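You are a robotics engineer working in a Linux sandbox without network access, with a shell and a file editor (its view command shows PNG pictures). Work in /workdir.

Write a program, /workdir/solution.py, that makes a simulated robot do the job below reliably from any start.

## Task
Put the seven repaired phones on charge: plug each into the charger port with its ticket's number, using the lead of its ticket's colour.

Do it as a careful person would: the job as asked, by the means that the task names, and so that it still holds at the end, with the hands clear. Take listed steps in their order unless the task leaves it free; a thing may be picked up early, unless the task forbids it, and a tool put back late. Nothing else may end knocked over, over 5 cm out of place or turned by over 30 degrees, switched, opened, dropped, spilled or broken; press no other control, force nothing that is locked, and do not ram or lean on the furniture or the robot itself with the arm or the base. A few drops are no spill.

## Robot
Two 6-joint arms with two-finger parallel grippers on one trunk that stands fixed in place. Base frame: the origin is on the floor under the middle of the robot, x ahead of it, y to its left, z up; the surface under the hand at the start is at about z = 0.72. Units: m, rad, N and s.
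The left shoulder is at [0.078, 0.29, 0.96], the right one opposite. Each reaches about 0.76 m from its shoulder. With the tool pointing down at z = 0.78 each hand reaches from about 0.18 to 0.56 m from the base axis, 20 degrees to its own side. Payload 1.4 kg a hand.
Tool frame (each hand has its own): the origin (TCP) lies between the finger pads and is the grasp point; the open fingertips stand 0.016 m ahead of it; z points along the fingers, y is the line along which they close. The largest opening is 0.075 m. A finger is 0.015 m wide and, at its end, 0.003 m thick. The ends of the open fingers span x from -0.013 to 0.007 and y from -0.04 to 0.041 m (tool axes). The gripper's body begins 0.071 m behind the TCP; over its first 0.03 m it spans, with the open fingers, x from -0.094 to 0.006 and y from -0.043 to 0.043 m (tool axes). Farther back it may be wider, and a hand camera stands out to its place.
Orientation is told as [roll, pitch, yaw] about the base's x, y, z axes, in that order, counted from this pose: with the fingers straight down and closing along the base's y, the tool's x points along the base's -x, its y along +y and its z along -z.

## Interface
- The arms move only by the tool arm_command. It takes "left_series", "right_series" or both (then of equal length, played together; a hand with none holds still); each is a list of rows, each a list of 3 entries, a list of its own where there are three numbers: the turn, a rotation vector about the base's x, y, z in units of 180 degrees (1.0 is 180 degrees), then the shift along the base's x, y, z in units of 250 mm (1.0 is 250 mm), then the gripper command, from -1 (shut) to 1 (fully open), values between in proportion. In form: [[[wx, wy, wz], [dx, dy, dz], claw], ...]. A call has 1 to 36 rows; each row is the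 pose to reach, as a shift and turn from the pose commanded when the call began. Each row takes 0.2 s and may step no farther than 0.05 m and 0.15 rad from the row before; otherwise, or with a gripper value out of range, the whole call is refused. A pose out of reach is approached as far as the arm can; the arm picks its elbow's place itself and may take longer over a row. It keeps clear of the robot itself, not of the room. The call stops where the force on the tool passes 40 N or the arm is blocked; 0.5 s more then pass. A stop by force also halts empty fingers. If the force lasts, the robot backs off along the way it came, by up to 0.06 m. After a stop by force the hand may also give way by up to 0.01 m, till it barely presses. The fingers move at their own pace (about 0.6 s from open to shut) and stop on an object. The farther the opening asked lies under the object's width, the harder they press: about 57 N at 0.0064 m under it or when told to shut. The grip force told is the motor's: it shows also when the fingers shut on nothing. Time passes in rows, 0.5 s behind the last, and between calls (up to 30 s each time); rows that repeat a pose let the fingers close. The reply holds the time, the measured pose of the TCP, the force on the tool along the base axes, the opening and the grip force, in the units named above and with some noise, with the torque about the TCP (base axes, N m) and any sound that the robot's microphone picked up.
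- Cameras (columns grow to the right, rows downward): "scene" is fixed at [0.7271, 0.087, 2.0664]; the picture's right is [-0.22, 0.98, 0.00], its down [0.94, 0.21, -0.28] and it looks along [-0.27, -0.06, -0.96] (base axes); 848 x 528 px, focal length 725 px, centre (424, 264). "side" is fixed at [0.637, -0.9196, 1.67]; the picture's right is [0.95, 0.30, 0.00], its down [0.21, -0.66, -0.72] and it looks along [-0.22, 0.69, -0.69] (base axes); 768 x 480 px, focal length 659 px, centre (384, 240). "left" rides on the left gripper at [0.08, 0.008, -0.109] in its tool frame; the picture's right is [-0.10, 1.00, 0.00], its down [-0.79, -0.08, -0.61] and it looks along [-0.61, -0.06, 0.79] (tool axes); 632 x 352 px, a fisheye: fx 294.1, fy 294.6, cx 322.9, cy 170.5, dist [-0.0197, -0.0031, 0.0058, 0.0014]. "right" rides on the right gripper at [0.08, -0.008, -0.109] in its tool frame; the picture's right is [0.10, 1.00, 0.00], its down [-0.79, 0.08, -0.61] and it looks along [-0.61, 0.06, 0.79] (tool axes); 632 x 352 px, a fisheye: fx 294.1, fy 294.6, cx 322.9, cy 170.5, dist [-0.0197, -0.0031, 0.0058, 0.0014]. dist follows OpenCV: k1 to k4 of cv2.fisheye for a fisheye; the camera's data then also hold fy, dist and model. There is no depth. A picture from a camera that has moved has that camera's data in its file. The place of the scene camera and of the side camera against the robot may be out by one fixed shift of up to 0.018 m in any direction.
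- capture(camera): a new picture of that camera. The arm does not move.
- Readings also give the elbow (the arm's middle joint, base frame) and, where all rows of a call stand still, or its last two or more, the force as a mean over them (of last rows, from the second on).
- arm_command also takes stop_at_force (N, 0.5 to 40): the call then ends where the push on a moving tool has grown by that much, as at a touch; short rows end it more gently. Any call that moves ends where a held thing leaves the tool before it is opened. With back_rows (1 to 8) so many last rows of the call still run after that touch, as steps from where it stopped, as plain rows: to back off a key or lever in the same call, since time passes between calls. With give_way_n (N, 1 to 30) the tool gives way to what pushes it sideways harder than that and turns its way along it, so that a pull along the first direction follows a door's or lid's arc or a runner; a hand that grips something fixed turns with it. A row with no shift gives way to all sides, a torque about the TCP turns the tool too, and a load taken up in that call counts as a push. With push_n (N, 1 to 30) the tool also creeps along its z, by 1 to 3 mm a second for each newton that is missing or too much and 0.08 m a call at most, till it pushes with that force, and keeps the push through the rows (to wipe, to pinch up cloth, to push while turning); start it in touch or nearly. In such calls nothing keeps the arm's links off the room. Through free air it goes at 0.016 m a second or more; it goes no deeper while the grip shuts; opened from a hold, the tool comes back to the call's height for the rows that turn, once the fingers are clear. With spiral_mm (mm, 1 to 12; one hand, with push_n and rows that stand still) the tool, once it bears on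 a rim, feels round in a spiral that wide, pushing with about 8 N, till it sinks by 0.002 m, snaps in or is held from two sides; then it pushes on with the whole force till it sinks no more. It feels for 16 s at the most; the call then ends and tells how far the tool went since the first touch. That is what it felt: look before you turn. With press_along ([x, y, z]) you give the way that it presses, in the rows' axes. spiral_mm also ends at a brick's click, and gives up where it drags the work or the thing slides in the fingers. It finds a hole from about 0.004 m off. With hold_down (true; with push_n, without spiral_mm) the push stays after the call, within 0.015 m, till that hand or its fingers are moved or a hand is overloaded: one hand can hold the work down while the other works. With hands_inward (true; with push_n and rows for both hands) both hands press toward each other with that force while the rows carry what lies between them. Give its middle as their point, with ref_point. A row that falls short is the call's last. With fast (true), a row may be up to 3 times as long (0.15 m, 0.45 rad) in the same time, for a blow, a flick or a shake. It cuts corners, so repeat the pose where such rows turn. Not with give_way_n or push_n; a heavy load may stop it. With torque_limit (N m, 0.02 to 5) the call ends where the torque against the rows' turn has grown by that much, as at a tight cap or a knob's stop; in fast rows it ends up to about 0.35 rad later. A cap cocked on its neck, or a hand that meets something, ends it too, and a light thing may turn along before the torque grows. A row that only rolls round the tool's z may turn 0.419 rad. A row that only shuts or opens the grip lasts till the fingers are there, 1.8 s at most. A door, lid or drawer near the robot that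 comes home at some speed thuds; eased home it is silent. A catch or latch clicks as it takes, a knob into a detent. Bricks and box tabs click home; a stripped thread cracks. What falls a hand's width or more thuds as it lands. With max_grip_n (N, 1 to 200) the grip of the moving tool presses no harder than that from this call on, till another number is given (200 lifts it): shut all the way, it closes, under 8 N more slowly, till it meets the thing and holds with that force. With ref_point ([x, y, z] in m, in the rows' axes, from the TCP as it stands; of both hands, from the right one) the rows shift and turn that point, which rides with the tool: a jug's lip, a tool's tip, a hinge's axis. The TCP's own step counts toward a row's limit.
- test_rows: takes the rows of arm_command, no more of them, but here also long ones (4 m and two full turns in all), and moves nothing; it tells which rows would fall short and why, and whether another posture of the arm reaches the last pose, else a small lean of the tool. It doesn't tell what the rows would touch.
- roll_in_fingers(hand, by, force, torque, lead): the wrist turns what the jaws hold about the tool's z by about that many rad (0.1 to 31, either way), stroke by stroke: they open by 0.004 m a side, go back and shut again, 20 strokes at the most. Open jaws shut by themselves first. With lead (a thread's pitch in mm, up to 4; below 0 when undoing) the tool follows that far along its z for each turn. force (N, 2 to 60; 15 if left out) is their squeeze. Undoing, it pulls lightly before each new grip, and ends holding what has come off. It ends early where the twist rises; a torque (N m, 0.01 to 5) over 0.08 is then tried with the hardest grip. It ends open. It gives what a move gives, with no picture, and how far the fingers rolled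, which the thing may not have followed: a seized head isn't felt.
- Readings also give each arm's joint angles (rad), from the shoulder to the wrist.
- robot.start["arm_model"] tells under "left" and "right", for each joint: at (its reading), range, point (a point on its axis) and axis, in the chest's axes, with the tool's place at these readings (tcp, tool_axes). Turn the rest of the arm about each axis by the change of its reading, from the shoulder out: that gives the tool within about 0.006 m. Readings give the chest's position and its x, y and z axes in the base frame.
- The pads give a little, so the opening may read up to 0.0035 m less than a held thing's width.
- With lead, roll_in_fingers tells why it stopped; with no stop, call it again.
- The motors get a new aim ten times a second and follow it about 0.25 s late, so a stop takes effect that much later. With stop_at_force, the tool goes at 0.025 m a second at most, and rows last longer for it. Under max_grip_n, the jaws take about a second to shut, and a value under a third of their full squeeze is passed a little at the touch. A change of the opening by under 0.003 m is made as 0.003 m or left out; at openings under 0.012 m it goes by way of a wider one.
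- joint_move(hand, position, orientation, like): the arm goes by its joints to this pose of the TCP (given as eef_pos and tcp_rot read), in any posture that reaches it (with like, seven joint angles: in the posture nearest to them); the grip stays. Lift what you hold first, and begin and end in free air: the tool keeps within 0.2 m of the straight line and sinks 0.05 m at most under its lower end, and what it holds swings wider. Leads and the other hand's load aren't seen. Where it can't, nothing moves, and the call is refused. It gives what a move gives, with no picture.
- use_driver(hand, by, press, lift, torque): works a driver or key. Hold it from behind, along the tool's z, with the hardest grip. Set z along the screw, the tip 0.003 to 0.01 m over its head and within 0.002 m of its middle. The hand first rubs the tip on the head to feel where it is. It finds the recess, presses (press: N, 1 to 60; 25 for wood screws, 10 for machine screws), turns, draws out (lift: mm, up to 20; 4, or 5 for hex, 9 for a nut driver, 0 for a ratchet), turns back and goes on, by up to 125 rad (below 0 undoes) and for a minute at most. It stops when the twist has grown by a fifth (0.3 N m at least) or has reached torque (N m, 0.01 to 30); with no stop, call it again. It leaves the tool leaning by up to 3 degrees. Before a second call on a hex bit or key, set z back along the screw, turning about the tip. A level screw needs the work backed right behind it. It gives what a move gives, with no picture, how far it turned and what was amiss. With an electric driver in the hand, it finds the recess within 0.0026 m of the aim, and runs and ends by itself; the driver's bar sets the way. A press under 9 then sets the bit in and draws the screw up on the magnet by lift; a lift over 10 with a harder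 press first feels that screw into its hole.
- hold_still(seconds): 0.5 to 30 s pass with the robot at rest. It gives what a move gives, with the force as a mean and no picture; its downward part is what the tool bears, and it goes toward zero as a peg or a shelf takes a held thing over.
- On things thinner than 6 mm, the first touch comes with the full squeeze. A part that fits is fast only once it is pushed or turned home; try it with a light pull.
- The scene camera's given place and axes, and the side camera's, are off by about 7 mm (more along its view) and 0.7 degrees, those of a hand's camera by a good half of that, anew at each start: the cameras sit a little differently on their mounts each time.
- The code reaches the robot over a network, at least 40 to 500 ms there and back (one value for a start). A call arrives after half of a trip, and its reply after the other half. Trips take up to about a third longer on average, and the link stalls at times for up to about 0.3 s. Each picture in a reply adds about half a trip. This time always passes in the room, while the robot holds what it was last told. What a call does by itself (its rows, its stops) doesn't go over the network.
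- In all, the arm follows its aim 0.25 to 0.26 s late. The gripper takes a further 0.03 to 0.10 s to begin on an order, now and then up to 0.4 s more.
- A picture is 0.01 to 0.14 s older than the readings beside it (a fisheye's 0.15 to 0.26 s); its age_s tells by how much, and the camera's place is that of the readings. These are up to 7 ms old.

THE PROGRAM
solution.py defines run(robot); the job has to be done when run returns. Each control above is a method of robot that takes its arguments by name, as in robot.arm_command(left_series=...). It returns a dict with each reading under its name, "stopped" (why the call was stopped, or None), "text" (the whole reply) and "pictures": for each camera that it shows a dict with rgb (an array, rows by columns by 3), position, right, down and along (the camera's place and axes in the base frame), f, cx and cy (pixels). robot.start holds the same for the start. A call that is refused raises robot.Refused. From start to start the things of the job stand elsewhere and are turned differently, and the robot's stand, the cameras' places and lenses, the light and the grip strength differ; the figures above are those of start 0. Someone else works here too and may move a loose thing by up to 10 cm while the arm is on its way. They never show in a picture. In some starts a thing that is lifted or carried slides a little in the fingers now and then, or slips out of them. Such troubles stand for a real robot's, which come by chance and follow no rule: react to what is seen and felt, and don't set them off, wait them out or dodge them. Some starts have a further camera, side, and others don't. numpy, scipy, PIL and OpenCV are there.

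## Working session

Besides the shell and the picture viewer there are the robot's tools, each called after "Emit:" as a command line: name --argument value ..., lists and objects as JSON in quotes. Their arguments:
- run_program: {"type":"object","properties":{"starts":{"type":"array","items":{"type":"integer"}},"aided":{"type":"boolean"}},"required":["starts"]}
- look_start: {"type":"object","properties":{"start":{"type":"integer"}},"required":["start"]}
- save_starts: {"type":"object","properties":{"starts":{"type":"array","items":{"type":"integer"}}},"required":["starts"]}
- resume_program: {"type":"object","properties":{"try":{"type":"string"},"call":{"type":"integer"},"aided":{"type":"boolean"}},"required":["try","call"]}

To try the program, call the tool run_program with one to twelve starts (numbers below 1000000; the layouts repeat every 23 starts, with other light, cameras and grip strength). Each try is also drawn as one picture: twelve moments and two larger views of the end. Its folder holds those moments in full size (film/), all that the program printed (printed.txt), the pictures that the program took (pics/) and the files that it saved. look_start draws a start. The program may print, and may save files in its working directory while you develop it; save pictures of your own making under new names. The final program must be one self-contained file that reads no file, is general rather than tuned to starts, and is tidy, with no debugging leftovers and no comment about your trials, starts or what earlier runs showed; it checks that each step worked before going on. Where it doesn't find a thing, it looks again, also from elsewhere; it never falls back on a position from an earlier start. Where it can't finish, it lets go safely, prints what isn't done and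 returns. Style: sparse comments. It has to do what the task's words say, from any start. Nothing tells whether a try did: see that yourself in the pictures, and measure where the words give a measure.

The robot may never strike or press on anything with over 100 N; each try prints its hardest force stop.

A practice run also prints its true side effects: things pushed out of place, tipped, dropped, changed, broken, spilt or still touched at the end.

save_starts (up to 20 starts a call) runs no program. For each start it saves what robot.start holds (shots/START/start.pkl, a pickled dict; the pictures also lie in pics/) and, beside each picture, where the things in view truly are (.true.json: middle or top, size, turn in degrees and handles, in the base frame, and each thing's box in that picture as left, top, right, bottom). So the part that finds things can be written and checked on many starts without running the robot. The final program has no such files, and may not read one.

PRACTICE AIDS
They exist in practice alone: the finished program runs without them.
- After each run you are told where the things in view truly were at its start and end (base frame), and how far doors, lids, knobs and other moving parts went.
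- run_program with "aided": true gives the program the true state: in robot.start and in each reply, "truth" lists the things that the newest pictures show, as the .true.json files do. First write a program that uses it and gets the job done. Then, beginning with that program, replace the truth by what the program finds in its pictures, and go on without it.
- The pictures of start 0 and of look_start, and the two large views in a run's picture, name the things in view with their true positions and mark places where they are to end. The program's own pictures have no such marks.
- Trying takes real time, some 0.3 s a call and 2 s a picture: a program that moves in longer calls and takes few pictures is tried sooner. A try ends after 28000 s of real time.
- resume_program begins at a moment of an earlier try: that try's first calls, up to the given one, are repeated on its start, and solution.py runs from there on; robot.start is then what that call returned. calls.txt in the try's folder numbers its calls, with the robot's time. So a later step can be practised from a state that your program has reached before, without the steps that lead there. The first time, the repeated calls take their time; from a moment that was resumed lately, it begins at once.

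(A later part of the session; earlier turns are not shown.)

```bash
cd /workdir && sed -n 1,360p src/g_job.py
```

```text
# ---------------------------------------------------------------- looking and moving about

LOOKOUTS = ((-0.07, 0.25, 0.21, 25), (-0.19, 0.30, 0.17, 15), (-0.19, 0.09, 0.17, 15))
FURTHER_LOOKOUTS = ((-0.12, 0.04, 0.15, 0), (-0.12, 0.18, 0.15, 0), (-0.12, 0.33, 0.15, 0),
                    (-0.2, 0.33, 0.2, -12), (-0.2, 0.1, 0.2, -12))
PARKING = {'left': 0.47, 'right': -0.43}
SEATED_WITHIN = 4 * MM


class Observer:
    """Moves the hands about and keeps the bench up to date with what their cameras show."""

    def __init__(self, robot):
        self.calibration = Calibration()
        self.arms = [Arm(robot, side, self.calibration) for side in SIDES]
        self.bench = Bench(self.arms)
        self.edges, self.disturbed = rack_edges([0] * 7), False

    def make_way(self, arm):
        for other in self.arms:
            park = hand(0.26, self.calibration.rack[1, 3] + PARKING[other.side], 0.98, lean=10)
            if other is not arm and norm(gap(park, other.reading)[3:]) > 0.03:
                way = shifted(other.reading, Z * max(0, 0.86 - other.reading[2, 3])), park
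                other.play([other.chain.inverse(pose)[0] for pose in way], 0.04, rest=0)

    def follow(self, arm, route, goal, **pace):
        """To the goal by way of the route, as far as that is within reach and clear of the robot's body."""
        cameras = [apply(self.calibration.rack @ pose, arm.mount[:3, 3]) for pose in route]
        route = [shifted(pose, X * max(0, BODY_FRONT - x) * (z < BODY_TOP)) for pose, (x, _, z) in zip(route, cameras)]
        arm.move(*(pose for pose in route if arm.solve(pose)[1] > 0), goal, **pace)

    def travel(self, arm, goal, height=TRAVEL_HEIGHT, **pace):
        start, end = (shifted(pose, Z * max(0, height - pose[2, 3])) for pose in (arm.pose, goal))
        way = gap(end, start)
        shares = np.linspace(0, 1, 7) if norm(way[3:5]) > 0.03 else []
        self.follow(arm, [nudged(start, share * way) for share in shares], goal, **pace)

    def track(self, arm, rgb, hidden):
        """Corrects the hand's pose by the rack's edges in its picture; tells whether they were found."""
        expected, bare = self.calibration.tool(arm) @ arm.mount, np.ones(len(self.edges.points), bool)
        for key in self.bench.seated:
            bare &= norm(self.edges.points - self.bench.ports[key], axis=1) > 0.015
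        edges = Edges(*(column[bare] for column in self.edges))
        for spread, reach in (((0.008, 0.003), 6), ((0.03, 0.01), 16)):
            fit = track_rack(arm.lens, grey_of(rgb), expected, edges, hidden, spread, reach)
            self.tracked = fit.matched, fit.share, gap(fit.pose, expected) * 1e3  #D
            if fit.share > 0.5:
                self.calibration.update(arm, fit)
                arm.correction = gap(fit.pose @ inv(arm.mount), self.calibration.tool(arm))
                return True
        return False

    def look(self, arm):
        rgb, fingers = arm.picture(), finger_mask(arm.lens, arm.mount, arm.opening)
        if not self.track(arm, rgb, grown(fingers, 3)):
            note('lost', *self.tracked)  #D
            arm.play([])
            rgb = arm.picture()
            self.track(arm, rgb, grown(fingers, 3))
        view = View(arm.lens, rgb, arm.pose @ arm.mount, fingers)
        note('look', arm.side, *self.tracked, view=view, arm=arm)  #D
        return view

    def look_from(self, arm, x, y, z, lean):
        """A view from about there, or from as near as the arm gets."""
        self.make_way(arm)
        y = np.clip(y, arm.range[0] + 0.02, arm.range[1] - 0.02)
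        poses = [hand(x + ahead, y, z, lean=lean) for ahead in np.arange(0, 0.15, 0.02)]
        arm.set_jaws(FULL_OPENING)
        with suppress(Trouble):
            self.travel(arm, next(filter(arm.can_reach, poses), poses[0]))
        return self.look(arm)

    def look_out(self, arm, lookout):
        x, y, z, lean = lookout
        return self.look_from(arm, x, 0.03 + SIDES[arm.side] * y, z, lean)

    def arm_for(self, y):
        return self.arms[bool(y + self.calibration.rack[1, 3] < 0)]

    def look_at_bights(self, y):
        return self.look_from(self.arm_for(y), -0.24, y, 0.17, -15)

    def look_down_on(self, point):
        return self.look_from(self.arm_for(point[1]), min(point[0], 0) - 0.04, point[1], 0.11, 0)

    def locate_rack(self):
        for arm in self.arms:
            for x, y, z in ((0.38, 0.19, 0.93), (0.33, 0.12, 0.97), (0.43, 0.26, 0.95)):
                arm.play([arm.chain.inverse(hand(x, y * SIDES[arm.side], z))[0]])
                grey = grey_of(arm.picture())
                arm.find_mount()
                hidden = grown(finger_mask(arm.lens, arm.mount, arm.opening), 3)
                fit = find_rack(arm.lens, grey, arm.reading @ arm.mount, self.edges, hidden)
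                note('rack', fit.matched, fit.share)  #D
                if fit.matched > 100 and fit.share > 0.65:
                    self.calibration.update(arm, fit)
                    break
            else:
                raise Trouble('the rack was not found')

    def look_round(self):
        views = []
        for arm in self.arms:
            views += [self.look_out(arm, lookout) for lookout in LOOKOUTS]
            views += [self.look_at_bights(y) for y in (0.12, 0.33, -0.08, -0.28) if self.arm_for(y) is arm]
        return views

    def survey(self):
        views, tickets = self.look_round(), []
        for arm in self.arms:
            arm.find_mount()
        for slot in range(7):
            ticket = self.read_ticket(slot, views, tickets)
            tickets.append(ticket)
            self.bench.assign((ticket.colour, WIDE), charger_port(ticket.number))
            self.bench.assign((ticket.colour, NARROW), phone_port(slot))
        note('tickets', [(t.colour, int(t.number)) for t in tickets], 'rack', self.calibration.rack[:2, 3])  #D
        self.edges = rack_edges([ticket.skew for ticket in tickets])
        self.note_leads(views)

    def note_leads(self, views):
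        """Updates how all leads lie, and searches for the plugs of loose leads that the views don't show."""
        bench, missing = self.bench, []
        for colour in COLOURS:
            seen, keys = self.note_plugs(colour, views), bench.loose_keys(colour)
            if len(keys) == 2:
                bench.traces[colour] = trace(colour, views)
                missing += [key for key in keys if key[1] not in seen]
        for key in missing:
            if key not in bench.loose:
                bench.guess(key, bench.place(twin(key)))
        for key in missing:
            self.search(key, 4)
        self.disturbed = False

    def read_ticket(self, slot, views, others):
        for x, z in ((-0.04, 0.15), (-0.08, 0.12), (-0.02, 0.19), (None, None)):
            readings = [ticket for ticket in (read_ticket(view, slot) for view in views) if ticket and all(
                ticket.colour != other.colour and ticket.number != other.number for other in others)]
            if readings:
                return max(readings, key=lambda ticket: ticket.clarity)
            if x is not None:
                views = [self.look_from(self.arm_for(PHONE_Y[slot]), x, PHONE_Y[slot], z, WORKING_LEAN)]
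        raise Trouble('a ticket could not be read')

    def sightings(self, colour, views):
        """The places where something like a loose plug of this colour shows, each with its fits and their weights."""
        bench, places = self.bench, []
        taken = [seated_pose(bench.ports[key], key[1])[:3, 3] for key in bench.seated if key[0] == colour]
        taken += [(arm.pose @ arm.held.pose)[:3, 3] for arm in self.arms if arm.held]
        for view in views:
            for fits in view.plugs(colour):
                best = min(fits, key=lambda plug: plug.misfit)
                point = best.pose[:3, 3]
                ray = view.pose[:3, 3] - point
                if (best.seen < 0.45 or ray[2] < 0.33 * norm(ray)
                        or any(norm(np.cross(seat - point, ray)) < 0.022 * norm(ray) for seat in taken)
                        or colour == 'white' and (ray[2] < 0.5 * norm(ray) or apply(self.calibration.rack, point)[0] < BODY_FRONT)):
                    continue
                place = next((place for place in places if norm(place[0][1][0].pose[:3, 3] - point) < 0.015), None)
                if place is None:
                    places.append(place := [])
                place.append((best.seen / (ray @ ray), fits))
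        return places

    def note_plugs(self, colour, views, leeway=0.04, reach=np.inf):
        """Updates where this lead's loose plugs lie; tells the kinds that were seen.

        A poor fit, as of a tilted plug, counts only within `leeway` of where that plug last was,
        and a good one within `reach`."""
        keys = [key for key in self.bench.loose_keys(colour) if not any(arm.held and arm.held[:2] == key for arm in self.arms)]
        places = self.sightings(colour, views) if keys else []
        merit, best = np.zeros((len(places), len(keys))), {}
        for (i, place), (k, key) in itertools.product(enumerate(places), enumerate(keys)):
            fits = [(weight * np.exp(-10 * fits[key[1] is NARROW].misfit), fits[key[1] is NARROW]) for weight, fits in place]
            best[i, k] = plug = max(fits, key=lambda fit: fit[0])[1]
            moved = norm(plug.pose[:2, 3] - self.bench.place(key))
            if plug.misfit < (0.55 if moved < leeway else 0.2) and moved < reach:
                merit[i, k] = sum(fit[0] for fit in fits) * (1 + closeness(moved, 0.03))
        seen = [best[pair] for pair in zip(*linear_sum_assignment(-merit)) if merit[pair] > 0]
        for plug in seen:
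            self.bench.loose[plug[:2]] = plug
            note('plug', colour, plug.kind.name, plug.pose[:2, 3], np.degrees(heading(plug.pose)), plug.misfit, plug.seen, len(places))  #D
        return [plug.kind for plug in seen]

    def search(self, key, looks):
        """Looks for a plug from more and more places, the nearest first; tells whether it was found."""
        (colour, kind), last = key, self.bench.place(key)
        lookouts = sorted(itertools.product(self.arms, LOOKOUTS + FURTHER_LOOKOUTS),
                          key=lambda item: abs(SIDES[item[0].side] * item[1][1] - last[1]))
        views = [self.look_down_on(last)]
        for arm, lookout in lookouts[:looks]:
            if kind in self.note_plugs(colour, views[-1:]):
                return True
            views.append(self.look_out(arm, lookout))
        return kind in self.note_plugs(colour, views, leeway=0.3)

    def how_far_out(self, view, key):
        """How far a plug stands out from its seat, with its phone if that was drawn along; infinite if it isn't there."""
        home = seated_pose(self.bench.ports[key], key[1])
        fit = lambda back: view.fit_plug(*key, shifted(home, -X * back), ((X * MM,), ()), close=True)
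        good = lambda plug: plug.misfit < 0.35 and plug.seen > 0.35
        plug = fit(0)
        if not good(plug) or home[0, 3] - plug.pose[0, 3] > SEATED_WITHIN:
            backs = np.arange(0, 0.045 if key[1] is NARROW else 0.015, 0.009)
            plug = min(map(fit, backs), key=lambda plug: (not good(plug), plug.misfit))
        note('seat', key[0], key[1].name, gap(plug.pose, home)[3:], plug.misfit, plug.seen)  #D
        return home[0, 3] - plug.pose[0, 3] if good(plug) else np.inf


# ---------------------------------------------------------------- handling one plug

SEEMING_TILT = np.radians(2.5)


class Handler(Observer):
    """Picks plugs up, carries them, lays them down and plugs them in."""

    def take(self, key, arms, careful):
        """Lifts a plug off the table; tells the arm, whether the plug sits fit for its port and whether a lead crossed it."""
        options = lambda: grips(arms, self.bench.loose[key], directions=(False,) if careful else (False, True))
        for _ in range(4):
            grip = next(options(), None)
            if grip is None:
                self.search(key, 2)
                if not any(options()):
                    raise Trouble('it lies out of reach')
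            elif found := self.approach(key, grip):
                view, plug, crossed = found
                clutter, opening = opening_for(view, plug, grip)
                if careful and clutter > 0.1:
                    raise Trouble('a lead lies in the way')
                self.close_on(grip, plug, opening)
                if not 4.6 * MM < grip.arm.opening < WIDE.width + 0.8 * MM:
                    raise Trouble('the fingers did not close on it alone')
                if twin(key) in self.bench.seated and abs(grip.arm.opening - twin(key)[1].width) < 0.8 * MM:
                    raise Trouble('the fingers closed on its other plug')
                return grip.arm, self.take_up(plug, grip, crossed), crossed
        raise Trouble('it could not be made out')

    def approach(self, key, grip):
        """Brings the open fingers over a plug and looks at it closely; tells nothing if it doesn't lie as planned."""
        (colour, kind), arm = key, grip.arm
        note('== pick', colour, kind.name, arm.side, grip.lean, grip.backwards, True)  #D
        planned = self.bench.loose[key].pose
        self.make_way(arm)
        arm.set_jaws(kind.width + 14 * MM)
        hovers = [grip_pose(planned, kind, grip, along, 0.05) for along in (-0.03, -0.015, 0)]
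        self.travel(arm, next(filter(arm.can_reach, hovers), hovers[-1]))
        overview = self.look(arm)
        if kind not in self.note_plugs(colour, [overview], reach=0.15):
            if not self.search(key, 4):
                raise Trouble('it was not found')
            return None
        pose = self.bench.loose[key].pose
        pose = pose @ flat(0, 0, 0, np.pi * (pose[:3, 0] @ planned[:3, 0] < -0.85))
        change = gap(pose, planned)
        if norm(change[3:]) > 0.035 or abs(change[2]) > 0.5 or not can_work_at(arm, grip_pose(pose, kind, grip)):
            return None
        self.travel(arm, grip_pose(pose, kind, grip, lift=0.018), 0.05)
        view = self.look(arm)
        plug, reverse = (view.fit_plug(colour, kind, pose @ flat(0, 0, 0, yaw), close=True) for yaw in (0, np.pi))
        if plug.misfit > 0.2:
            on_edge = kind._replace(width=kind.height, height=kind.width)
            upright = view.fit_plug(colour, on_edge, shifted(pose, Z * (kind.width - kind.height) / 2), close=True)
            if upright.misfit < 0.5 * plug.misfit:
                plug = upright
                note('upright')  #D
        note('close', plug.misfit, reverse.misfit, plug.seen, overview.crossed(self.bench.loose[key]), 'crossed', view.crossed(plug))  #D
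        if plug.misfit > min(0.55, 1.5 * reverse.misfit + 0.02):
            self.bench.loose[key] = min(plug, reverse, key=lambda fit: fit.misfit)._replace(kind=kind)
            return None
        return view, plug._replace(kind=kind), view.crossed(plug) > 12

    def close_on(self, grip, thing, opening):
        arm = grip.arm
        if abs(opening - arm.opening) > 3 * MM:
            arm.work_jaws(opening)
        sag = arm.force[2], round((arm.commanded - arm.reading)[2, 3] * 2e3, 1)  #D
        arm.play([arm.aim_for(grip_pose(thing.pose, thing.kind, grip, -arm.overreach, -3 * MM))], stride=0.006)
        note('down', gap(arm.pose, grip_pose(thing.pose, thing.kind, grip)) * 1e3, 'F', arm.force[2], 'sag', sag)  #D
        arm.work_jaws(0)
        note('width', arm.opening * 1e3)  #D

    def take_up(self, plug, grip, crossed):
        """Measures how the plug sits in the fingers and lifts it; tells whether it sits fit for its port."""
        arm, kind = grip.arm, plug.kind
        lying = centred(inv(arm.pose) @ plug.pose)
        view = self.look(arm)
        height, guess = fingertip_height(arm.pose), arm.pose @ lying
        guess = flat(*guess[:2, 3], kind.height / 2 + (height if height < 1.8 * MM else 0), heading(guess))
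        plug = view.fit_plug(plug.colour, kind, guess, ((guess[:3, 0] * MM,), ()), close=True)
        inset = apply(inv(plug.pose) @ arm.pose, FINGER_TIP)[0] + kind.length / 2
        arm.held = plug._replace(pose=centred(inv(arm.pose) @ (plug.pose if plug.misfit < 0.35 else guess)))
        note('held', height * 1e3, inset * 1e3, gap(plug.pose, guess)[3:], plug.misfit, plug.seen, arm.overreach * 1e3)  #D
        square = grip[1:] == (WORKING_LEAN, False) and plug.misfit < 0.35 and abs(arm.opening - kind.width) < 1.3 * MM
        arm.overreach = np.clip(arm.overreach + 0.5 * square * (inset - INSET), -2 * MM, 5 * MM)
        fit = square and -3 * MM < inset < (6.2 if kind is WIDE else 9) * MM
        arm.squeeze = FIRM if fit and not crossed else GENTLE
        self.lift(arm, -0.035 * crossed * guess[:3, 0])
        arm.squeeze = FIRM if fit else GENTLE
        return fit

    def lift(self, arm, draw):
        """Draws what is held out from under other leads, then raises it."""
        route = [pose for pose in (shifted(arm.pose, Z * 3 * MM + draw * share) for share in (0, 0.5, 1))
                 if can_work_at(arm, pose)] or [arm.pose]
        arm.move(*route, shifted(route[-1], Z * (CARRY_HEIGHT - route[-1][2, 3])), stride=0.012, rest=0)

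    def take_by_cable(self, key, skip):
        """Takes a lead by its cable, near a plug that can't be gripped; tells the arm."""
        colour, kind = key
        view = self.look_down_on(apply(self.bench.loose[key].pose, -0.025 * X))
        self.note_plugs(colour, [view], reach=0.1)
        plug, anchored = self.bench.loose[key], twin(key) in self.bench.seated
        point = apply(plug.pose, -0.025 * X)[:2]
        usable = lambda strand: not anchored or runs_into(strand, plug)
        strands = list(filter(usable, view.strands(colour, point)))
        arms = sorted(self.arms, key=lambda arm: arm is not self.arm_for(point[1]))
        choices = ((strand, grip) for strand in strands[3 * skip:] or strands for grip in grips(arms, strand, (12, 0, -10, 25)))
        strand, grip = next(choices, (None, None))
        if strand is None:
            self.search(key, 16)
            raise Trouble('no bare stretch of its cable was found')
        arm = grip.arm
        note('== cable', colour, kind.name, arm.side, grip.lean, grip.backwards, strand.pose[:2, 3], strand.distance, len(strands))  #D
        self.make_way(arm)
        arm.set_jaws(14 * MM)
        self.travel(arm, grip_pose(strand.pose, CABLE, grip, lift=0.03))
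        changes = [gap(seen.pose, strand.pose) for seen in filter(usable, self.look(arm).strands(colour, point))]
        change = min(changes, key=lambda change: norm(change[3:]), default=np.ones(6))
        if norm(change[3:]) < 0.02:
            strand = strand._replace(pose=nudged(strand.pose, np.r_[0, 0, np.arctan(np.tan(change[2])), change[3:]]))
        self.close_on(grip, strand, 14 * MM)
        if not 0.5 * MM < arm.opening < 7.5 * MM:
            raise Trouble('the fingers did not close on its cable alone')
        end = strand.pose @ flat(np.clip(strand.distance + 0.025, 0.03, 0.06), 0, 1.5 * MM)
        arm.held = Plug(colour, kind, inv(arm.pose) @ end, 0.0, 0.0)
        self.lift(arm, -0.045 * end[:3, 0])
        return arm

    def press_home(self, key, out):
        """Grips a plug that stands `out` from its seat and pushes it in."""
        (_, kind), port, arm = key, self.bench.ports[key], self.bench.inserters[key][0]
        note('== press', key[0], kind.name, out)  #D
        tool = shifted(grip_at_port(arm, kind, port), -X * out)
        self.make_way(arm)
        arm.set_jaws(kind.width + 8 * MM)
        self.travel(arm, shifted(tool, Z * 0.025))
        self.look(arm)
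        arm.move(tool, stride=0.006)
        arm.work_jaws(0)
        note('width', arm.opening * 1e3)  #D
        if abs(arm.opening - kind.width) > 1.3 * MM:
            raise Trouble('the fingers did not close on it alone')
        arm.held = Plug(*key, centred(inv(arm.pose) @ shifted(seated_pose(port, kind), -X * out)), 0.0, 0.0)
        arm.squeeze = FIRM
```

```bash
cd /workdir && sed -n 360,700p src/g_job.py
```

```text
        arm.squeeze = FIRM
        insertion = Insertion(arm, port)
        insertion.press(np.zeros(3), [(x / MM, 0, 2) for x in np.arange(kind.shell - out, kind.shell - 3 * MM, 3 * MM)])
        insertion.push_home(-np.inf)
        self.leave_seated(arm)

    def carry(self, arm, goal, top):
        self.follow(arm, arch(arm, goal, self.bench.place(twin(arm.held[:2])), top), goal @ inv(arm.held.pose), ease=3)

    def hang_over(self, arm, spot, aside, goal):
        """Lifts the whole lead clear of the others and lets it down at the spot; the held plug ends at the goal."""
        up, down = ascent(arm), descent(arm, spot, aside)
        arm.move(*up, ease=6, rest=0)
        across = [shifted(down[0], Y * (y - down[0][1, 3])) for y in np.linspace(up[-1][1, 3], down[0][1, 3], 5)[1:-1]]
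        arm.move(*(aloft(arm, pose, HANGING_HEIGHT) for pose in across), down[0], ease=7, rest=12)
        self.follow(arm, down, goal @ inv(arm.held.pose), stride=0.024, ease=5)

    def hang_at_phone(self, arm):
        """Lets the lead down at its phone, and again if its wide plug lands where a narrow end will run over it."""
        bench, key, side, aside = self.bench, arm.held[:2], 1, ASIDE[NARROW]
        spot = self.standoff(key)
        lookouts = [frame((x, spot[1, 3], 0.085), turn(Y * 0.35)) for x in (-0.1, -0.085, -0.07, -0.055)]
        lookout = next((pose for pose in lookouts if arm.can_reach(pose @ inv(arm.held.pose))), lookouts[-1])
        for _ in range(4):
            bench.sides[key[0]] = side
            bench.guess(twin(key), (LANDING_X, spot[1, 3] + side * LANDING_ASIDE))
            self.hang_over(arm, spot, side * aside, lookout)
            if arm.opening < 0.4 * MM:
                raise Trouble('it left the fingers')
            view = self.look(arm)
            self.check_lane(view, key[0])
            if not self.note_plugs(key[0], [view], leeway=0.015):
                note('unseen')  #D
                continue
            landed = bench.loose[twin(key)].pose
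            ends, slant = side * (apply(landed, np.outer([-0.012, 0.02], X))[:, 1] - spot[1, 3]), side * heading(landed)
            # A lead that hangs face down curls the other way, and comes to lie across its own wide plug.
            curled = 0.008 < ends.mean() - aside + 0.03 * slant < 0.07
            room = max(bench.room(key, side), 0.028) + 0.012 * curled
            note('landed', side * ends, aside, np.degrees(heading(landed)), landed[0, 3], bench.room(key, 1), bench.room(key, -1), 'curled' * int(curled))  #D
            if curled and bench.room(key, -side) > 0.022:
                side, aside = -side, ASIDE[NARROW]
            elif ends.min() > 0.012 and ends.max() < room and abs(slant) < 0.9:
                break
            else:
                wish = room - 0.012 if curled else min(LANDING_ASIDE, 0.006 + room / 2)
                aside += np.clip(0.7 * (wish - ends.mean()), -0.02, 0.02)
        if key in self.bench.pulled_out:
            return self.bring_to_port(arm)
        self.follow(arm, [shifted(spot, Z * 0.015 - X * 0.01) @ inv(arm.held.pose)], spot @ inv(arm.held.pose), stride=0.015)

    def check_lane(self, view, colour):
        """Makes sure that no loose lead has been dragged to where this one is to stay."""
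        bench, lane = self.bench, laid(self.bench.home(colour), False)
        x, y = np.mgrid[BIGHTS_FROM:-0.01:MM, lane.low:lane.high:MM]
        for other in COLOURS:
            lie = bench.lie(other)
            if other != colour and lie.loose and (lie.high < lane.low or lie.low > lane.high):
                area = view.cable(other, np.dstack([x, y, 0 * x + 2 * MM])).sum()
                if area: note('in lane', other, area)  #D
                if area > 250 and bench.detours[colour] < MOST_DETOURS:
                    bench.detours[colour] += 1
                    raise Trouble('another lead has fallen into its lane')

    def look_over(self, arm, spot):
        """Two views of a spot, from either side, with the plug in hand."""
        views = []
        for side in sorted((1, -1), key=lambda side: side * (spot[1, 3] - arm.pose[1, 3])):
            tools = [shifted(spot, Z * 0.045 + Y * side * y) @ inv(arm.held.pose) for y in (0.025, 0)]
            self.travel(arm, next(filter(arm.can_reach, tools), tools[-1]), CARRY_HEIGHT)
            views.append(self.look(arm))
        self.note_plugs(arm.held.colour, views, reach=0.2)
        return views

    def set_down(self, arm, spots):
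        """Lays the held plug on the clearest of the spots."""
        held = arm.held
        spot = clearest(spots, arm, self.look_over(arm, clearest(spots, arm)))
        note('put', spot[:2, 3], np.degrees(heading(spot)))  #D
        tool = spot @ inv(held.pose)
        self.travel(arm, shifted(tool, Z * 0.012), CARRY_HEIGHT, rest=0)
        arm.play([arm.aim_for(shifted(tool, -Z * MM))], stride=0.006)
        self.bench.loose[held[:2]] = held._replace(pose=spot)
        self.bench.used_spots[held[:2]].append(spot[:2, 3])
        if -2 * MM < arm.opening - held.kind.height < 0.8 * MM:
            self.tip_over(arm, (-1) ** len(self.bench.used_spots[held[:2]]))
        self.let_go(arm, 14 * MM)

    def tip_over(self, arm, side):
        """Lets go of a plug that stands on its edge and pushes it over with a fingertip."""
        kind, arm.held = arm.held.kind, None
        note('tip', side)  #D
        arm.work_jaws(arm.opening + 18 * MM)
        raised = shifted(arm.pose, Z * (0.65 * kind.width - fingertip_height(arm.pose)))
        arm.move(raised, shifted(raised, raised[:3, 1] * side * 0.022), stride=0.005)

    def let_go(self, arm, spare):
        arm.held = None
        arm.work_jaws(min(arm.opening + spare, FULL_OPENING))
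        here = arm.pose
        if here[2, 3] < 0.1:
            back = -0.025 * X * (here[0, 3] > -0.06)
            self.follow(arm, [shifted(here, Z * 0.02 + back / 5)], shifted(here, Z * max(0.03, 0.075 - here[2, 3]) + back),
                        stride=0.015)

    def check_hold(self, arm, view, heed_tilt=None):
        """Follows a small slide or tilt of the plug in the fingers; tells whether it followed a tilt.

        Shadow can feign a tilt, so unless told otherwise it heeds one only where the plug shows clearly."""
        held = arm.held
        guess = arm.pose @ held.pose
        across = np.cross(guess[:3, 3] - view.pose[:3, 3], guess[:3, 1])
        shifts = (across / norm(across) * MM,)
        plug = view.fit_plug(held.colour, held.kind, guess, (shifts, ()), close=True)
        tilted = view.fit_plug(held.colour, held.kind, guess, (shifts, (guess[:3, 1] / 20,)), close=True)
        tilt = gap(tilted.pose, guess)[:3] @ guess[:3, 1] - SEEMING_TILT
        note('hold', arm.opening, gap(plug.pose, guess)[3:], plug.misfit, plug.seen, gap(tilted.pose, guess)[3:], 'pitch', np.degrees(tilt), tilted.misfit)  #D
        if held.colour == 'white':
            tilt = max(tilt, 0)
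        if heed_tilt is None:
            heed_tilt = plug.seen > 0.72 and held.colour != 'white'
        leaning = heed_tilt and abs(tilt) > np.radians(3.5)
        if leaning:
            plug = tilted._replace(pose=nudged(tilted.pose, np.r_[-SEEMING_TILT * guess[:3, 1], 0, 0, 0]))
        slide = norm(gap(plug.pose, guess)[3:])
        if min(plug.misfit, tilted.misfit) > 0.4 or slide > 4 * MM or not -8 < np.degrees(tilt) < 14:
            raise Trouble('it slid in the fingers')
        if slide > 0.6 * MM or leaning:
            arm.held = plug._replace(pose=centred(inv(arm.pose) @ plug.pose))
        return leaning

    def standoff(self, key):
        return frame(self.bench.ports[key] - X * STANDOFF - tip_of(key[1]))

    def bring_to_port(self, arm):
        """Carries the held plug to its port. A phone that its plug has drawn out of its bay is eased back on the way."""
        key = arm.held[:2]
        spot, drawn = self.standoff(key), key in self.bench.pulled_out and key[1] is NARROW
        self.carry(arm, shifted(spot, -X * 0.025 * drawn), 0.2)
        if drawn:
            self.look(arm)
            route = [(-0.025, 0.012, 0), (STANDOFF + MM, 0.012, 0), (0, 0.012, 0), (0, 0, 0)]
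            arm.move(*(shifted(spot, shift) @ inv(arm.held.pose) for shift in route), stride=0.006)

    def plug_in(self, arm):
        held, heed_tilt, arm.squeeze = arm.held, None, FIRM
        for _ in range(2):
            arm.held, view = held, self.look(arm)
            heed_tilt = not self.check_hold(arm, view, heed_tilt)
            with suppress(Missed):
                Insertion(arm, view.find_port(self.bench.ports[held[:2]], held.kind)).run()
                return self.leave_seated(arm)
        raise Trouble('it would not go into its port')

    def leave_seated(self, arm):
        arm.play([arm.joints], rest=0)
        self.bench.seat(arm.held[:2])
        self.let_go(arm, 8 * MM)

    def lay_aside(self, arm, wish, taker):
        spots = self.bench.resting_spots(arm, wish, taker)
        spot = clearest(spots, arm)
        if norm((spot - arm.pose)[:2, 3]) > 0.07:
            self.carry(arm, shifted(spot, Z * 0.045), 0)
        self.set_down(arm, spots)

    def recover(self):
        """Lays down what is still held and lifts the hands clear."""
        for arm in self.arms:
            held, place = arm.held, (arm.pose @ arm.held.pose)[:2, 3] if arm.held else None
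            if held:
                self.bench.guess(held[:2], place)
                self.disturbed = True
                with suppress(Trouble):
                    if arm.opening > 0.4 * MM:
                        arm.move(shifted(arm.pose, X * min(0, -0.05 - place[0])), stride=0.01, rest=0)
                        anchored = twin(held[:2]) in self.bench.seated
                        self.lay_aside(arm, self.bench.beside(held[:2]) if anchored else place[1], arm if anchored else None)
            if arm.held or arm.pose[2, 3] < 0.05:
                with suppress(Trouble):
                    self.let_go(arm, 10 * MM)
                for key in self.bench.loose_keys(held.colour) if held else ():
                    self.search(key, 4)


# ---------------------------------------------------------------- the job

MOST_TURNS, MOST_TURNS_PER_LEAD, INSPECTIONS = 70, 24, 3


class Job(Handler):
    def __init__(self, robot):
        super().__init__(robot)
        self.turns, self.setbacks, self.crossings = Counter(), Counter(), Counter()

    def shift(self, arm, fit, lane):
        """Moves the held lead to a lane; if that is by its phone and the grip allows, it is plugged in there."""
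        bench, key = self.bench, arm.held[:2]
        if not can_hang(arm, lane, 0.01):
            lane = bench.free_lanes([bench.lie(colour) for colour in COLOURS if colour != key[0]], [arm])[0][1]
        side = np.sign(ASIDE[key[1]])
        bench.guess(twin(key), (RESTING_X, lane + side * SPACING / 2))
        bench.traces.pop(key[0], None)
        bench.detours[key[0]] += lane != bench.home(key[0])
        if fit and key[1] is NARROW and lane == bench.home(key[0]) and arm in bench.inserters[key]:
            self.hang_at_phone(arm)
            self.plug_in(arm)
        else:
            spots = bench.resting_spots(arm, lane - side * SPACING / 2)
            spot = clearest(spots, arm)
            self.hang_over(arm, spot, ASIDE[key[1]] + side * 0.01, shifted(spot, Z * 0.045))
            self.set_down(arm, spots)

    def sort(self, colour, lane):
        """Moves a loose lead. After each setback it is taken in another way."""
        bench, setbacks, source = self.bench, int(self.setbacks[colour]), self.bench.lie(colour)
        ends, way = bench.loose_keys(colour), setbacks % 6
        arms = sorted(self.arms, key=lambda arm: -SIDES[arm.side] * (lane + self.calibration.rack[1, 3]))
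        note('hand', apply(inv(bench.loose[ends[0]].pose), bench.loose[ends[1]].pose[:3, 3]))  #D
        if way % 3 == 2:
            arm, fit = self.take_by_cable(ends[way // 3], setbacks // 6), False
        else:
            key, movers = ends[way % 3], [arm for arm in arms if can_hang(arm, lane)]
            arm, fit, _ = self.take(key, movers if any(grips(movers, bench.loose[key])) else arms, careful=way < 2)
        self.setbacks[colour] = 0
        self.shift(arm, fit, lane)
        self.check_neighbours(colour, source)

    def check_neighbours(self, colour, source):
        """Looks whether the loose leads that lay next to this one were dragged along with it."""
        bench, (low, high) = self.bench, np.sort(source[1:5])[[0, -1]]
        near = [other for other in COLOURS if other != colour and (lie := bench.lie(other)).loose
                and min(lie[1:5]) < high + 0.02 and max(lie[1:5]) > low - 0.02]
        view = None
        for other in sorted(near, key=lambda other: bench.lie(other).lane):
            keys, lane, self.setbacks[other] = bench.loose_keys(other), bench.lie(other).lane, 0
            if not view or abs(view.pose[1, 3] - lane) > 0.11:
                view = self.look_from(self.arm_for(lane), -0.19, (lane + source.lane) / 2, 0.17, 15)
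            before = np.array([bench.place(key) for key in keys])
            seen = self.note_plugs(other, [view], reach=0.15)
            if len(seen) < 2 or norm(before - [bench.place(key) for key in keys], axis=1).max() > 0.025:
                note('== dragged', other, other)  #D
                self.disturbed = True
                break

    def finish(self, colour):
        """Plugs in the second end of a lead. A plug that can't be taken is moved by its cable."""
        bench, setbacks, (key,) = self.bench, int(self.setbacks[colour]), self.bench.loose_keys(colour)
        inserters = bench.inserters[key]
        if setbacks % 3 == 2:
            arm, fit, crossed = self.take_by_cable(key, setbacks // 3), False, True
        else:
            arm, fit, crossed = self.take(key, inserters + [arm for arm in self.arms if arm not in inserters], False)
            self.crossings[colour] += crossed
            crossed &= self.crossings[colour] % 3 > 0
        self.setbacks[colour] = 0
        if crossed:
            # A lead that is caught in the grip would drag its phone along, so this plug goes only a short way.
            self.lay_aside(arm, arm.pose[1, 3] + np.clip(bench.beside(key) - arm.pose[1, 3], -0.04, 0.04), arm)
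        elif fit and arm in inserters:
            self.bring_to_port(arm)
            self.plug_in(arm)
        else:
            self.lay_aside(arm, bench.beside(key), arm if arm in inserters else inserters[0])

    def take_turn(self, colours):
        """Sorts loose leads first. Then the leads are finished from the charger outward, so none covers a plug."""
        loose = {colour: 0.15 * self.setbacks[colour] for colour in colours if self.bench.lie(colour).loose}
        if loose and self.disturbed:
            self.note_leads(self.look_round())
        inmost = min(colours, key=lambda colour: abs(self.bench.ports[colour, NARROW][1]))
        colour, lane = self.bench.next_shift(loose) if loose else (inmost, None)
        note('#### turn', colour, lane, self.setbacks[colour], loose and [(c[0], round(float(y), 2)) for c, y in self.bench.whole[1]])  #D
        self.turns[colour] += 1
        try:
            self.sort(colour, lane) if loose else self.finish(colour)
        except Trouble as trouble:
            note('!! TROUBLE', colour, '-', trouble)  #D
            self.setbacks[colour] += 0.5 if any(arm.held for arm in self.arms) else 1
            self.recover()

    def inspect(self):
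        """Looks at every plug that was put in; tells whether all of them are still seated."""
        view, all_seated = None, True
        for arm in self.arms:
            arm.popped = False
        for key in sorted(self.bench.seated, key=lambda key: self.bench.ports[key][1]):
            port = self.bench.ports[key]
            outs = [self.how_far_out(view, key) if view and abs(view.pose[1, 3] - port[1]) < 0.09 else np.inf]
            for x, y, z in ((-0.06, 0.03, 0.11), (-0.04, 0, 0.08), (-0.07, -0.03, 0.12)):
                if min(outs) > SEATED_WITHIN:
                    view = self.look_from(self.arm_for(port[1]), x, port[1] + y, z, WORKING_LEAN)
                    outs.append(self.how_far_out(view, key))
            out, second = sorted(outs + [np.inf])[:2]
            if out > SEATED_WITHIN:
                note('== unseated', key[0], key[1].name, outs)  #D
                view, all_seated = None, False
                self.bench.guess(key, port[:2] - (0.06, 0))
                self.bench.pulled_out.add(key)
                if out < key[1].shell + 3 * MM or second < out + 4 * MM:
                    with suppress(Trouble):
                        self.press_home(key, out)
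                    self.recover()
        return all_seated

    def unfinished(self):
        return [colour for colour in COLOURS if self.bench.loose_keys(colour)
                and self.turns[colour] < MOST_TURNS_PER_LEAD and self.turns.total() < MOST_TURNS]

    def work(self):
        self.locate_rack()
        self.survey()
        for _ in range(INSPECTIONS):
            while colours := self.unfinished():
                self.take_turn(colours)
                if any(arm.popped for arm in self.arms):
                    self.inspect()
            if self.inspect():
                break
        self.make_way(None)
```

```bash
cd /workdir && cat dev/ed.py dev/sm.py dev/p.sh dev/raw.py dev/lint.py dev/r2.py; ls runs | tail -20; nproc
```

```text
def sub(f,a,b):
    f='/workdir/src/'+f; s=open(f).read(); assert s.count(a)==1,(f,a,s.count(a)); open(f,'w').write(s.replace(a,b))
def between(f,a,b,new):
    f='/workdir/src/'+f; s=open(f).read(); assert s.count(a)==1,(f,a,s.count(a)); i=s.index(a); j=s.index(b,i+1) if b else len(s); open(f,'w').write(s[:i]+new+s[j:])
# compact story of a run: sm.py [from-to] runs...
import sys,re
lo,hi=0,1e9
SH={'another lead has fallen into its lane':'LANE','a lead lies in the way':'WAY','it was not found':'NOTFOUND','the fingers did not close on it alone':'ALONE','it slid in the fingers':'SLID','it would not go into its port':'NOGO','the fingers did not close on its cable alone':'CALONE','it left the fingers':'LEFT','it could not be made out':'UNCLEAR','it lies out of reach':'REACH'}
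for run in sys.argv[1:]:
    if not run.startswith('runs'): lo,hi=map(int,run.split('-')); continue
    out='# '+run
    for l in open(run+'/notes.txt'):
        l=l.strip(); w=l.split(); n=int(w[0])
        if not lo<=n<=hi: continue
        if w[1]=='####': out+=' | %d %s%s'%(n,w[3][0].upper(),'' if w[4]=='None' else '@%d'%round(float(w[4])*100))
        elif w[1]=='==':
            if w[2]=='pick': out+=' %s%s'%(w[4][0],w[5][0])+('' if w[6]=='25' else 'L'+w[6])+('b' if w[7]=='True' else '')+('' if w[8]=='True' else 'x')
            elif w[2]=='dragged': out+=' DRAG-'+w[3][0].upper()
            else: out+=' %d:%s-%s%s'%(n,w[2].upper(),w[3][0].upper(),w[4][0])
        elif w[1]=='landed': v=re.findall(r'-?\d+\.?\d*',l[l.index('['):l.index(']')]); out+='[%d%s]'%((float(v[0])+float(v[1]))/2,'c'*('curled' in l))
        elif w[1]=='close': out+='X'*(float(w[-1])>12)
        elif w[1] in('lost','unseen'): out+='('+w[1]+')'
        elif w[1]=='cling': v=re.findall(r'-?\d+\.?\d*',l[l.index('['):l.index(']')]); out+='H'*(min(map(float,v))>15)
        elif w[1]=='upright': out+='E'
        elif w[1]=='tip': out+='(tip)'
        elif w[1]=='hand': v=re.findall(r'-?\d+\.?\d*',l[l.index('['):l.index(']')]); out+='m'*(float(v[1])<0)
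        elif w[1]=='try': out+='.'
        elif w[1]=='astray': out+='(astray)'
        elif w[1]=='!!': t=' '.join(w[5:]); out+='!'+SH.get(t,t)
        elif w[1]=='STOP': out+='(STOP%d %s)'%(n,l.split(':')[1][:30] if ':' in l else l[-40:])
        elif w[1]=='heard:': out+='+' if 'snap' in l else '<'+' '.join(w[2:])+'>'
        elif w[1]=='put': v=re.findall(r'-?\d+\.?\d*',l[l.index('['):l.index(']')]); out+='>%d,%d'%(float(v[0])/10,round(float(v[1])/10))
    print(out+' END %d'%n)
#!/bin/bash
# p.sh run from to [colour]
awk -v a=$2 -v b=$3 '$1>=a && $1<=b' /workdir/runs/$1/notes.txt | grep -v -E ' (look|clutter|port) ' | awk -v c="$4" '$2!="plug" || $3==c' | sed -E 's/\[\(.*//; s/ +/ /g; s/([0-9]\.[0-9][0-9])[0-9]+/\1/g' | cut -c1-150; echo
# raw.py out cols scale run calls... : whole looks, turned so that the rack is on top
import sys
exec(open('/workdir/dev/vn.py').read().split("if __name__")[0])
ims=[]
for a in sys.argv[4:]:
    if a.startswith('runs'): V=views_of(a); continue
    c=min(V,key=lambda k:abs(k-int(a))); im=cv2.resize(V[c]['rgb'][290::-1,-40:40:-1,::-1].copy(),None,fx=float(sys.argv[3]),fy=float(sys.argv[3]),interpolation=cv2.INTER_AREA)
    cv2.putText(im,str(c),(3,14),0,.5,(0,255,255),1); ims.append(im)
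cv2.imwrite(sys.argv[1],tile(ims,int(sys.argv[2])))
# crude check for undefined names and attributes
import ast,builtins,sys,symtable
src=open('/workdir/solution.py').read(); top=symtable.symtable(src,'s','exec')
known={s.get_name() for s in top.get_symbols() if s.is_assigned() or s.is_imported() or s.is_namespace()}|set(dir(builtins)); used=set()
def walk(t):
    for s in t.get_symbols():
        if s.is_referenced() and (s.is_global() or t is top):
            used.add(s.get_name())
            if s.get_name() not in known: print('undefined',s.get_name(),'in',t.get_name())
    for c in t.get_children(): walk(c)
walk(top); print('unused:',sorted(known-set(dir(builtins))-used))
tree=ast.parse(src); defs={n.name for n in ast.walk(tree) if isinstance(n,ast.FunctionDef)}; attrs={n.attr for n in ast.walk(tree) if isinstance(n,ast.Attribute)}
stored={n.attr for n in ast.walk(tree) if isinstance(n,ast.Attribute) and isinstance(n.ctx,ast.Store)}
for n in ast.walk(tree):
    if isinstance(n,ast.Attribute) and isinstance(n.value,(ast.Name,ast.Attribute)) and getattr(n.value,'id',getattr(n.value,'attr','')) in('self','bench','arm','view','job') and n.attr not in defs|stored: print('no attribute',n.attr,n.lineno)
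print('unused defs:',sorted(defs-attrs-used-{n.id for n in ast.walk(tree) if isinstance(n,ast.Name)}))
exec(open('dev/load.py').read())
def note(*a,**k): pass
class R: pass
R.start=pickle.load(open('shots/0/start.pkl','rb'))
racks=pickle.load(open('dev/racks.pkl','rb'))
def setup(k):
    c=Calibration(); c.state[:4]=racks[k]; return c,[Arm(R,s,c) for s in SIDES]
if __name__=='__main__':
  print(R.start['arm_model']['left']['range'])
  for k in (6,14,18,7,4,12,20,5):
    c,arms=setup(k); print('layout',k,racks[k])
    for a in arms:
      print('  ',a.side,' '.join('%d:'%n+'/'.join('%.2f'%a.solve(shifted(grip_pose(seated_pose(charger_port(n),WIDE),WIDE,Grip(a,lean,False)),Z*0.027+X*0.015))[1] for lean in (12,25,35)) for n in ((1,2,3,5) if a.side=='left' else (1,7))))
  c,arms=setup(14)
  for x in (-0.085,-0.12):
   for y in np.arange(0.06,0.33,0.03):
    print(x,'%.2f'%y,''.join('#' if can_work_at(arms[1],grip_pose(flat(x,y,0,np.radians(w)),WIDE,Grip(arms[1],25,False))) else '.' for w in range(-90,91,10)),''.join('#' if can_work_at(arms[0],grip_pose(flat(x,y,0,np.radians(w)),WIDE,Grip(arms[0],25,False))) else '.' for w in range(-90,91,10)))
028_start48
028_start52
028_start53
028_start56
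028_start57
028_start58
028_start60
028_start66
029_start69
029_start70
029_start72
029_start73
029_start74
029_start75
029_start76
029_start77
029_start78
029_start82
029_start83
029_start87
2
```

```bash
cd /workdir && cp -r src src_v8 && grep -h STOP runs/029_*/notes.txt | cut -c1-260; python3 dev/sm.py runs/029_start78 runs/029_start83
```

```text
419 STOP right stopped in row 6 (right hand): the force on the tool passed its limit at 40 N (the readings are from after the stop); the commanded pose is now the me []
99 STOP right stopped in row 6 (right hand): the force on the tool passed its limit at 40 N (the readings are from after the stop); the commanded pose is now the me []
684 STOP right stopped in row 10 (right hand): the force on the tool passed its limit at 40 N (the readings are from after the stop); the commanded pose is now the m []
73 STOP left None ["left hand out of reach, approached as far as the arm can: row 1 (row 1: the arm would meet the robot's body; short by 0.014 m and 0.0 rad)"]
351 STOP right None ["right hand out of reach, approached as far as the arm can: row 13 (row 13: the arm would meet the robot's body; short by 0.009 m and 0.0 rad)"]
540 STOP right None ["right hand out of reach, approached as far as the arm can: row 1 (row 1: the arm would meet the robot's body; short by 0.018 m and 0.017 rad)"]
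541 STOP right None ["right hand out of reach, approached as far as the arm can: row 1 (row 1: the arm would meet the robot's body; short by 0.005 m and 0.035 rad)"]
431 STOP right None ['right hand out of reach, approached as far as the arm can: row 2 (row 2: joint 4 at its end (1 is at the shoulder); short by 0.032 m and 0.017 rad)']
432 STOP left None ['left hand out of reach, approached as far as the arm can: row 12 (row 12: the arm would meet the other arm; short by 0.023 m and 0.0 rad)']
434 STOP right None ['right hand out of reach, approached as far as the arm can: row 1 (row 1: joint 4 at its end (1 is at the shoulder); short by 0.012 m and 0.0 rad)']
435 STOP left None ['left hand out of reach, approached as far as the arm can: row 2 (row 2: the arm would meet the other arm; short by 0.01 m and 0.052 rad)']
453 STOP right None ['right hand out of reach, approached as far as the arm can: row 2 (row 2: joint 4 at its end (1 is at the shoulder); short by 0.032 m and 0.017 rad)']
454 STOP left None ['left hand out of reach, approached as far as the arm can: row 12 (row 12: the arm would meet the other arm; short by 0.021 m and 0.0 rad)']
456 STOP right None ['right hand out of reach, approached as far as the arm can: row 1 (row 1: joint 4 at its end (1 is at the shoulder); short by 0.02 m and 0.0 rad)']
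457 STOP left None ['left hand out of reach, approached as far as the arm can: row 2 (row 2: the arm would meet the other arm; short by 0.009 m and 0.07 rad)']
458 STOP right None ['right hand out of reach, approached as far as the arm can: row 1 (row 1: joint 4 at its end (1 is at the shoulder); short by 0.013 m and 0.017 rad)']
459 STOP left None ['left hand out of reach, approached as far as the arm can: row 2 (row 2: the arm would meet the other arm; short by 0.01 m and 0.07 rad)']
460 STOP right None ['right hand out of reach, approached as far as the arm can: row 1 (row 1: joint 4 at its end (1 is at the shoulder); short by 0.007 m and 0.0 rad)']
461 STOP left None ['left hand out of reach, approached as far as the arm can: row 2 (row 2: the arm would meet the other arm; short by 0.009 m and 0.052 rad)']
462 STOP right None ['right hand out of reach, approached as far as the arm can: row 1 (row 1: joint 4 at its end (1 is at the shoulder); short by 0.006 m and 0.0 rad)']
463 STOP left None ['left hand out of reach, approached as far as the arm can: row 2 (row 2: the arm would meet the other arm; short by 0.023 m and 0.017 rad)']
632 STOP right stopped in row 10 (right hand): the force on the tool passed its limit at 40 N (the readings are from after the stop); the commanded pose is now the m []
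# runs/029_start78 | 26 O@-40 nr>-8,-42 DRAG-G | 69 R@34 nl(STOP73  row 1 (row 1)!the left arm was stopped on its way | 73 R@34 wl>-8,36 | 92 R@34 nl[28].+ | 115 G@42m nrX!WAY | 122 G@42m wlX!WAY | 129 G@42m 132:CABLE-Gn>-7,-2 DRAG-Y | 172 B@20 nl<thud>>-8,18 DRAG-G | 217 G@42 nl[58c][-23].+ | 245 B@13 nl>-8,11 | 264 W@26 nr>-8,-4 DRAG-Y | 308 W@26 nl[24].+ | 330 P@-2 nr>-8,-4(STOP351  row 13 (row 13) DRAG-O | 374 Y@-14!REACH | 376 Y@-14 wr>-8,-11 DRAG-O | 419 O@-30 nr[119][36c][-27].+ | 450 B@-22 nr[30].+ | 473 P@18 nl[30]..+ | 499 Y@-14 nr[46].+ | 520 Y wr.+ | 537 P wr(STOP540  row 1 (row 1)!the right arm was stopped on its way | 540 P wr(STOP541  row 1 (row 1)!the right arm was stopped on its way | 541 P 544:CABLE-Pw>-8,19 | 557 P wr.+ | 575 B wrL12>-8,-19 | 591 B wr.+ | 609 W wl>-8,27 | 626 W wl.+ | 643 O wrL0>-8,-36 | 660 O wr.+ | 677 R wl>-8,32 | 695 R wl.+ | 712 G wl.+ END 743
# runs/029_start83 | 26 W@-40 nr>-8,-43 DRAG-O | 71 R@34 nl[17].+ | 95 G@42 nl[11][26].+ DRAG-B | 143 W@15 nr>-8,13 | 165 P@-40 nr>-8,-42 | 184 O@-30 nr[37].+ | 210 Y@-14 nr[18].+ | 232 B@-22 nr[34].+ | 253 W@26 nl[13][25].+ | 279 P@18 nr[36].....+ | 306 Y wr.+ | 324 P wr.+ | 341 B wr....+ | 361 W wr.+ | 378 O wr.+ | 395 R wl>-6,16 | 413 R wrX!ALONE | 422 R wrX!ALONE | 430 R(STOP431  row 2 (row 2)(STOP432  row 12 (row 12) 433:CABLE-Rw(STOP434  row 1 (row 1)(STOP435  row 2 (row 2)!the left arm was stopped on its way | 435 R wrX!ALONE | 444 R wrX!ALONE | 452 R(STOP453  row 2 (row 2)(STOP454  row 12 (row 12) 455:CABLE-Rw(STOP456  row 1 (row 1)(STOP457  row 2 (row 2)!the left arm was stopped on its way | 457 R wl(STOP458  row 1 (row 1)(STOP459  row 2 (row 2)!the left arm was stopped on its way | 459 R wl(STOP460  row 1 (row 1)(STOP461  row 2 (row 2)!the left arm was stopped on its way | 461 R(STOP462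  row 1 (row 1)(STOP463  row 2 (row 2) 464:CABLE-Rw>-8,33 | 478 R wl wlX>-7,36 | 498 R wl>-13,10 | 515 R wr wlX>-12,21 | 536 R wr wl>-13,11 | 556 R wr wl>-6,17 | 576 R wr.+ | 594 G wl>-6,17 | 612 G wr..(STOP632  the force on the tool passed )(astray)..+ END 657
```

```bash
cd /workdir && cat dev/load.py dev/vn.py; sed -n 68,76p runs/029_start78/calls.txt | cut -c1-300; ls runs/029_start78
```

```text
import pickle,glob,time,sys
for f in sorted(glob.glob('/workdir/src/[a-y]_*.py')): exec(compile(open(f).read(),f,'exec'))
np.set_printoptions(precision=3,suppress=True,linewidth=170)
def frames(run):
    last=None; out=[]
    for tag,r in pickle.load(open(run+'/log.pkl','rb')):
        if 'left_eef_pos' in r: last=r
        for c,p in r.get('pictures',{}).items():
            if c in('left','right'): out.append((tag,c,p,last,r.get('truth')))
    return out
def draw_plug(im,view,p,sc=1,col=(0,255,0)):
    for s in [plug_solids(p.kind)[k] for k in (0,2,3)]:
        uv=(view.project(apply(p.pose,s))+.5)*sc-.5
        cv2.polylines(im,[cv2.convexHull((uv*16).astype(np.int32))],True,col,1,cv2.LINE_AA,4)
# vn.py run out scale cols w h calls...   : crops of looks round the fingertips with the model drawn in
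import sys,json
exec(open('/workdir/dev/load.py').read())
def lens_of(run,side):
    j=json.load(open(run+'/pics/000_%s.json'%side)); j['rgb']=np.zeros((352,632,3),np.uint8); return Lens(j)
def views_of(run):
    L={s:lens_of(run,s) for s in SIDES}; out={}
    for r in pickle.load(open(run+'/notes.pkl','rb')):
        if 'jpg' in r:
            r['rgb']=cv2.imdecode(r['jpg'],1); r['lens']=L[r['side']]; out[r['call']]=r
    return out
def view_of(r): return View(r['lens'],r['rgb'],r['pose'],finger_mask(r['lens'],r['mount'],r['opening']))
KN={'wide':WIDE,'narrow':NARROW}
def crop(r,sc,w,h,draw=True,at=None,gamma=.8):
    lens=r['lens']; c=lens.project(r['mount'],MM*np.array([-8,0,26.])) if at is None else at
    x0,y0=int(np.clip(c[0]-w/2,0,632-w)),int(np.clip(c[1]-h/2,0,352-h))
    im=cv2.resize(r['rgb'][y0:y0+h,x0:x0+w,::-1].copy(),None,fx=sc,fy=sc,interpolation=cv2.INTER_CUBIC)
    im=(255*(im/255.)**gamma).astype(np.uint8)
    P=lambda p:((lens.project(r['pose'],p)-[x0,y0]+.5)*sc-.5)
    if draw:
        if r['held']:
            tool=r['pose']@inv(r['mount']); k=KN[r['held'][1]]
            for s in [plug_solids(k)[i] for i in (1,3)]:
                cv2.polylines(im,[cv2.convexHull((P(apply(tool@r['held'][2],s))*16).astype(np.int32))],True,(255,0,255),1,cv2.LINE_AA,4)
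        for k in range(7):
            for m,a,b in ((charger_port(k+1),6.75,2.87),(phone_port(k),4.3,1.2)):
                cv2.polylines(im,[(P(m+MM*np.array([(0,a,b),(0,-a,b),(0,-a,-b),(0,a,-b)]))*16).astype(np.int32)],True,(0,255,0),1,cv2.LINE_AA,4)
    cv2.putText(im,str(r['call']),(3,14),0,.5,(0,255,255),1)
    return im
def tile(ims,cols):
    while len(ims)%cols: ims.append(ims[0]*0)
    return np.vstack([np.hstack(ims[k:k+cols]) for k in range(0,len(ims),cols)])
if __name__=='__main__':
    out,sc,cols,w,h=sys.argv[1],float(sys.argv[2]),int(sys.argv[3]),int(sys.argv[4]),int(sys.argv[5]); ims=[]
    for a in sys.argv[6:]:
        if a.startswith('runs'): V=views_of(a); continue
        ims.append(crop(V[min(V,key=lambda k:abs(k-.1-int(a.rstrip('n'))))],sc,w,h,not a.endswith('n')))
    cv2.imwrite(out,tile(ims,cols))
68 145.5 s arm_command
69 145.6 s capture
70 156.1 s arm_command
71 160.0 s arm_command
72 160.2 s capture
73 161.3 s arm_command
74 166.2 s arm_command
75 166.4 s capture
76 168.1 s arm_command
calls.txt
film
film.png
notes.pkl
notes.txt
pics
printed.txt
solution.py
```

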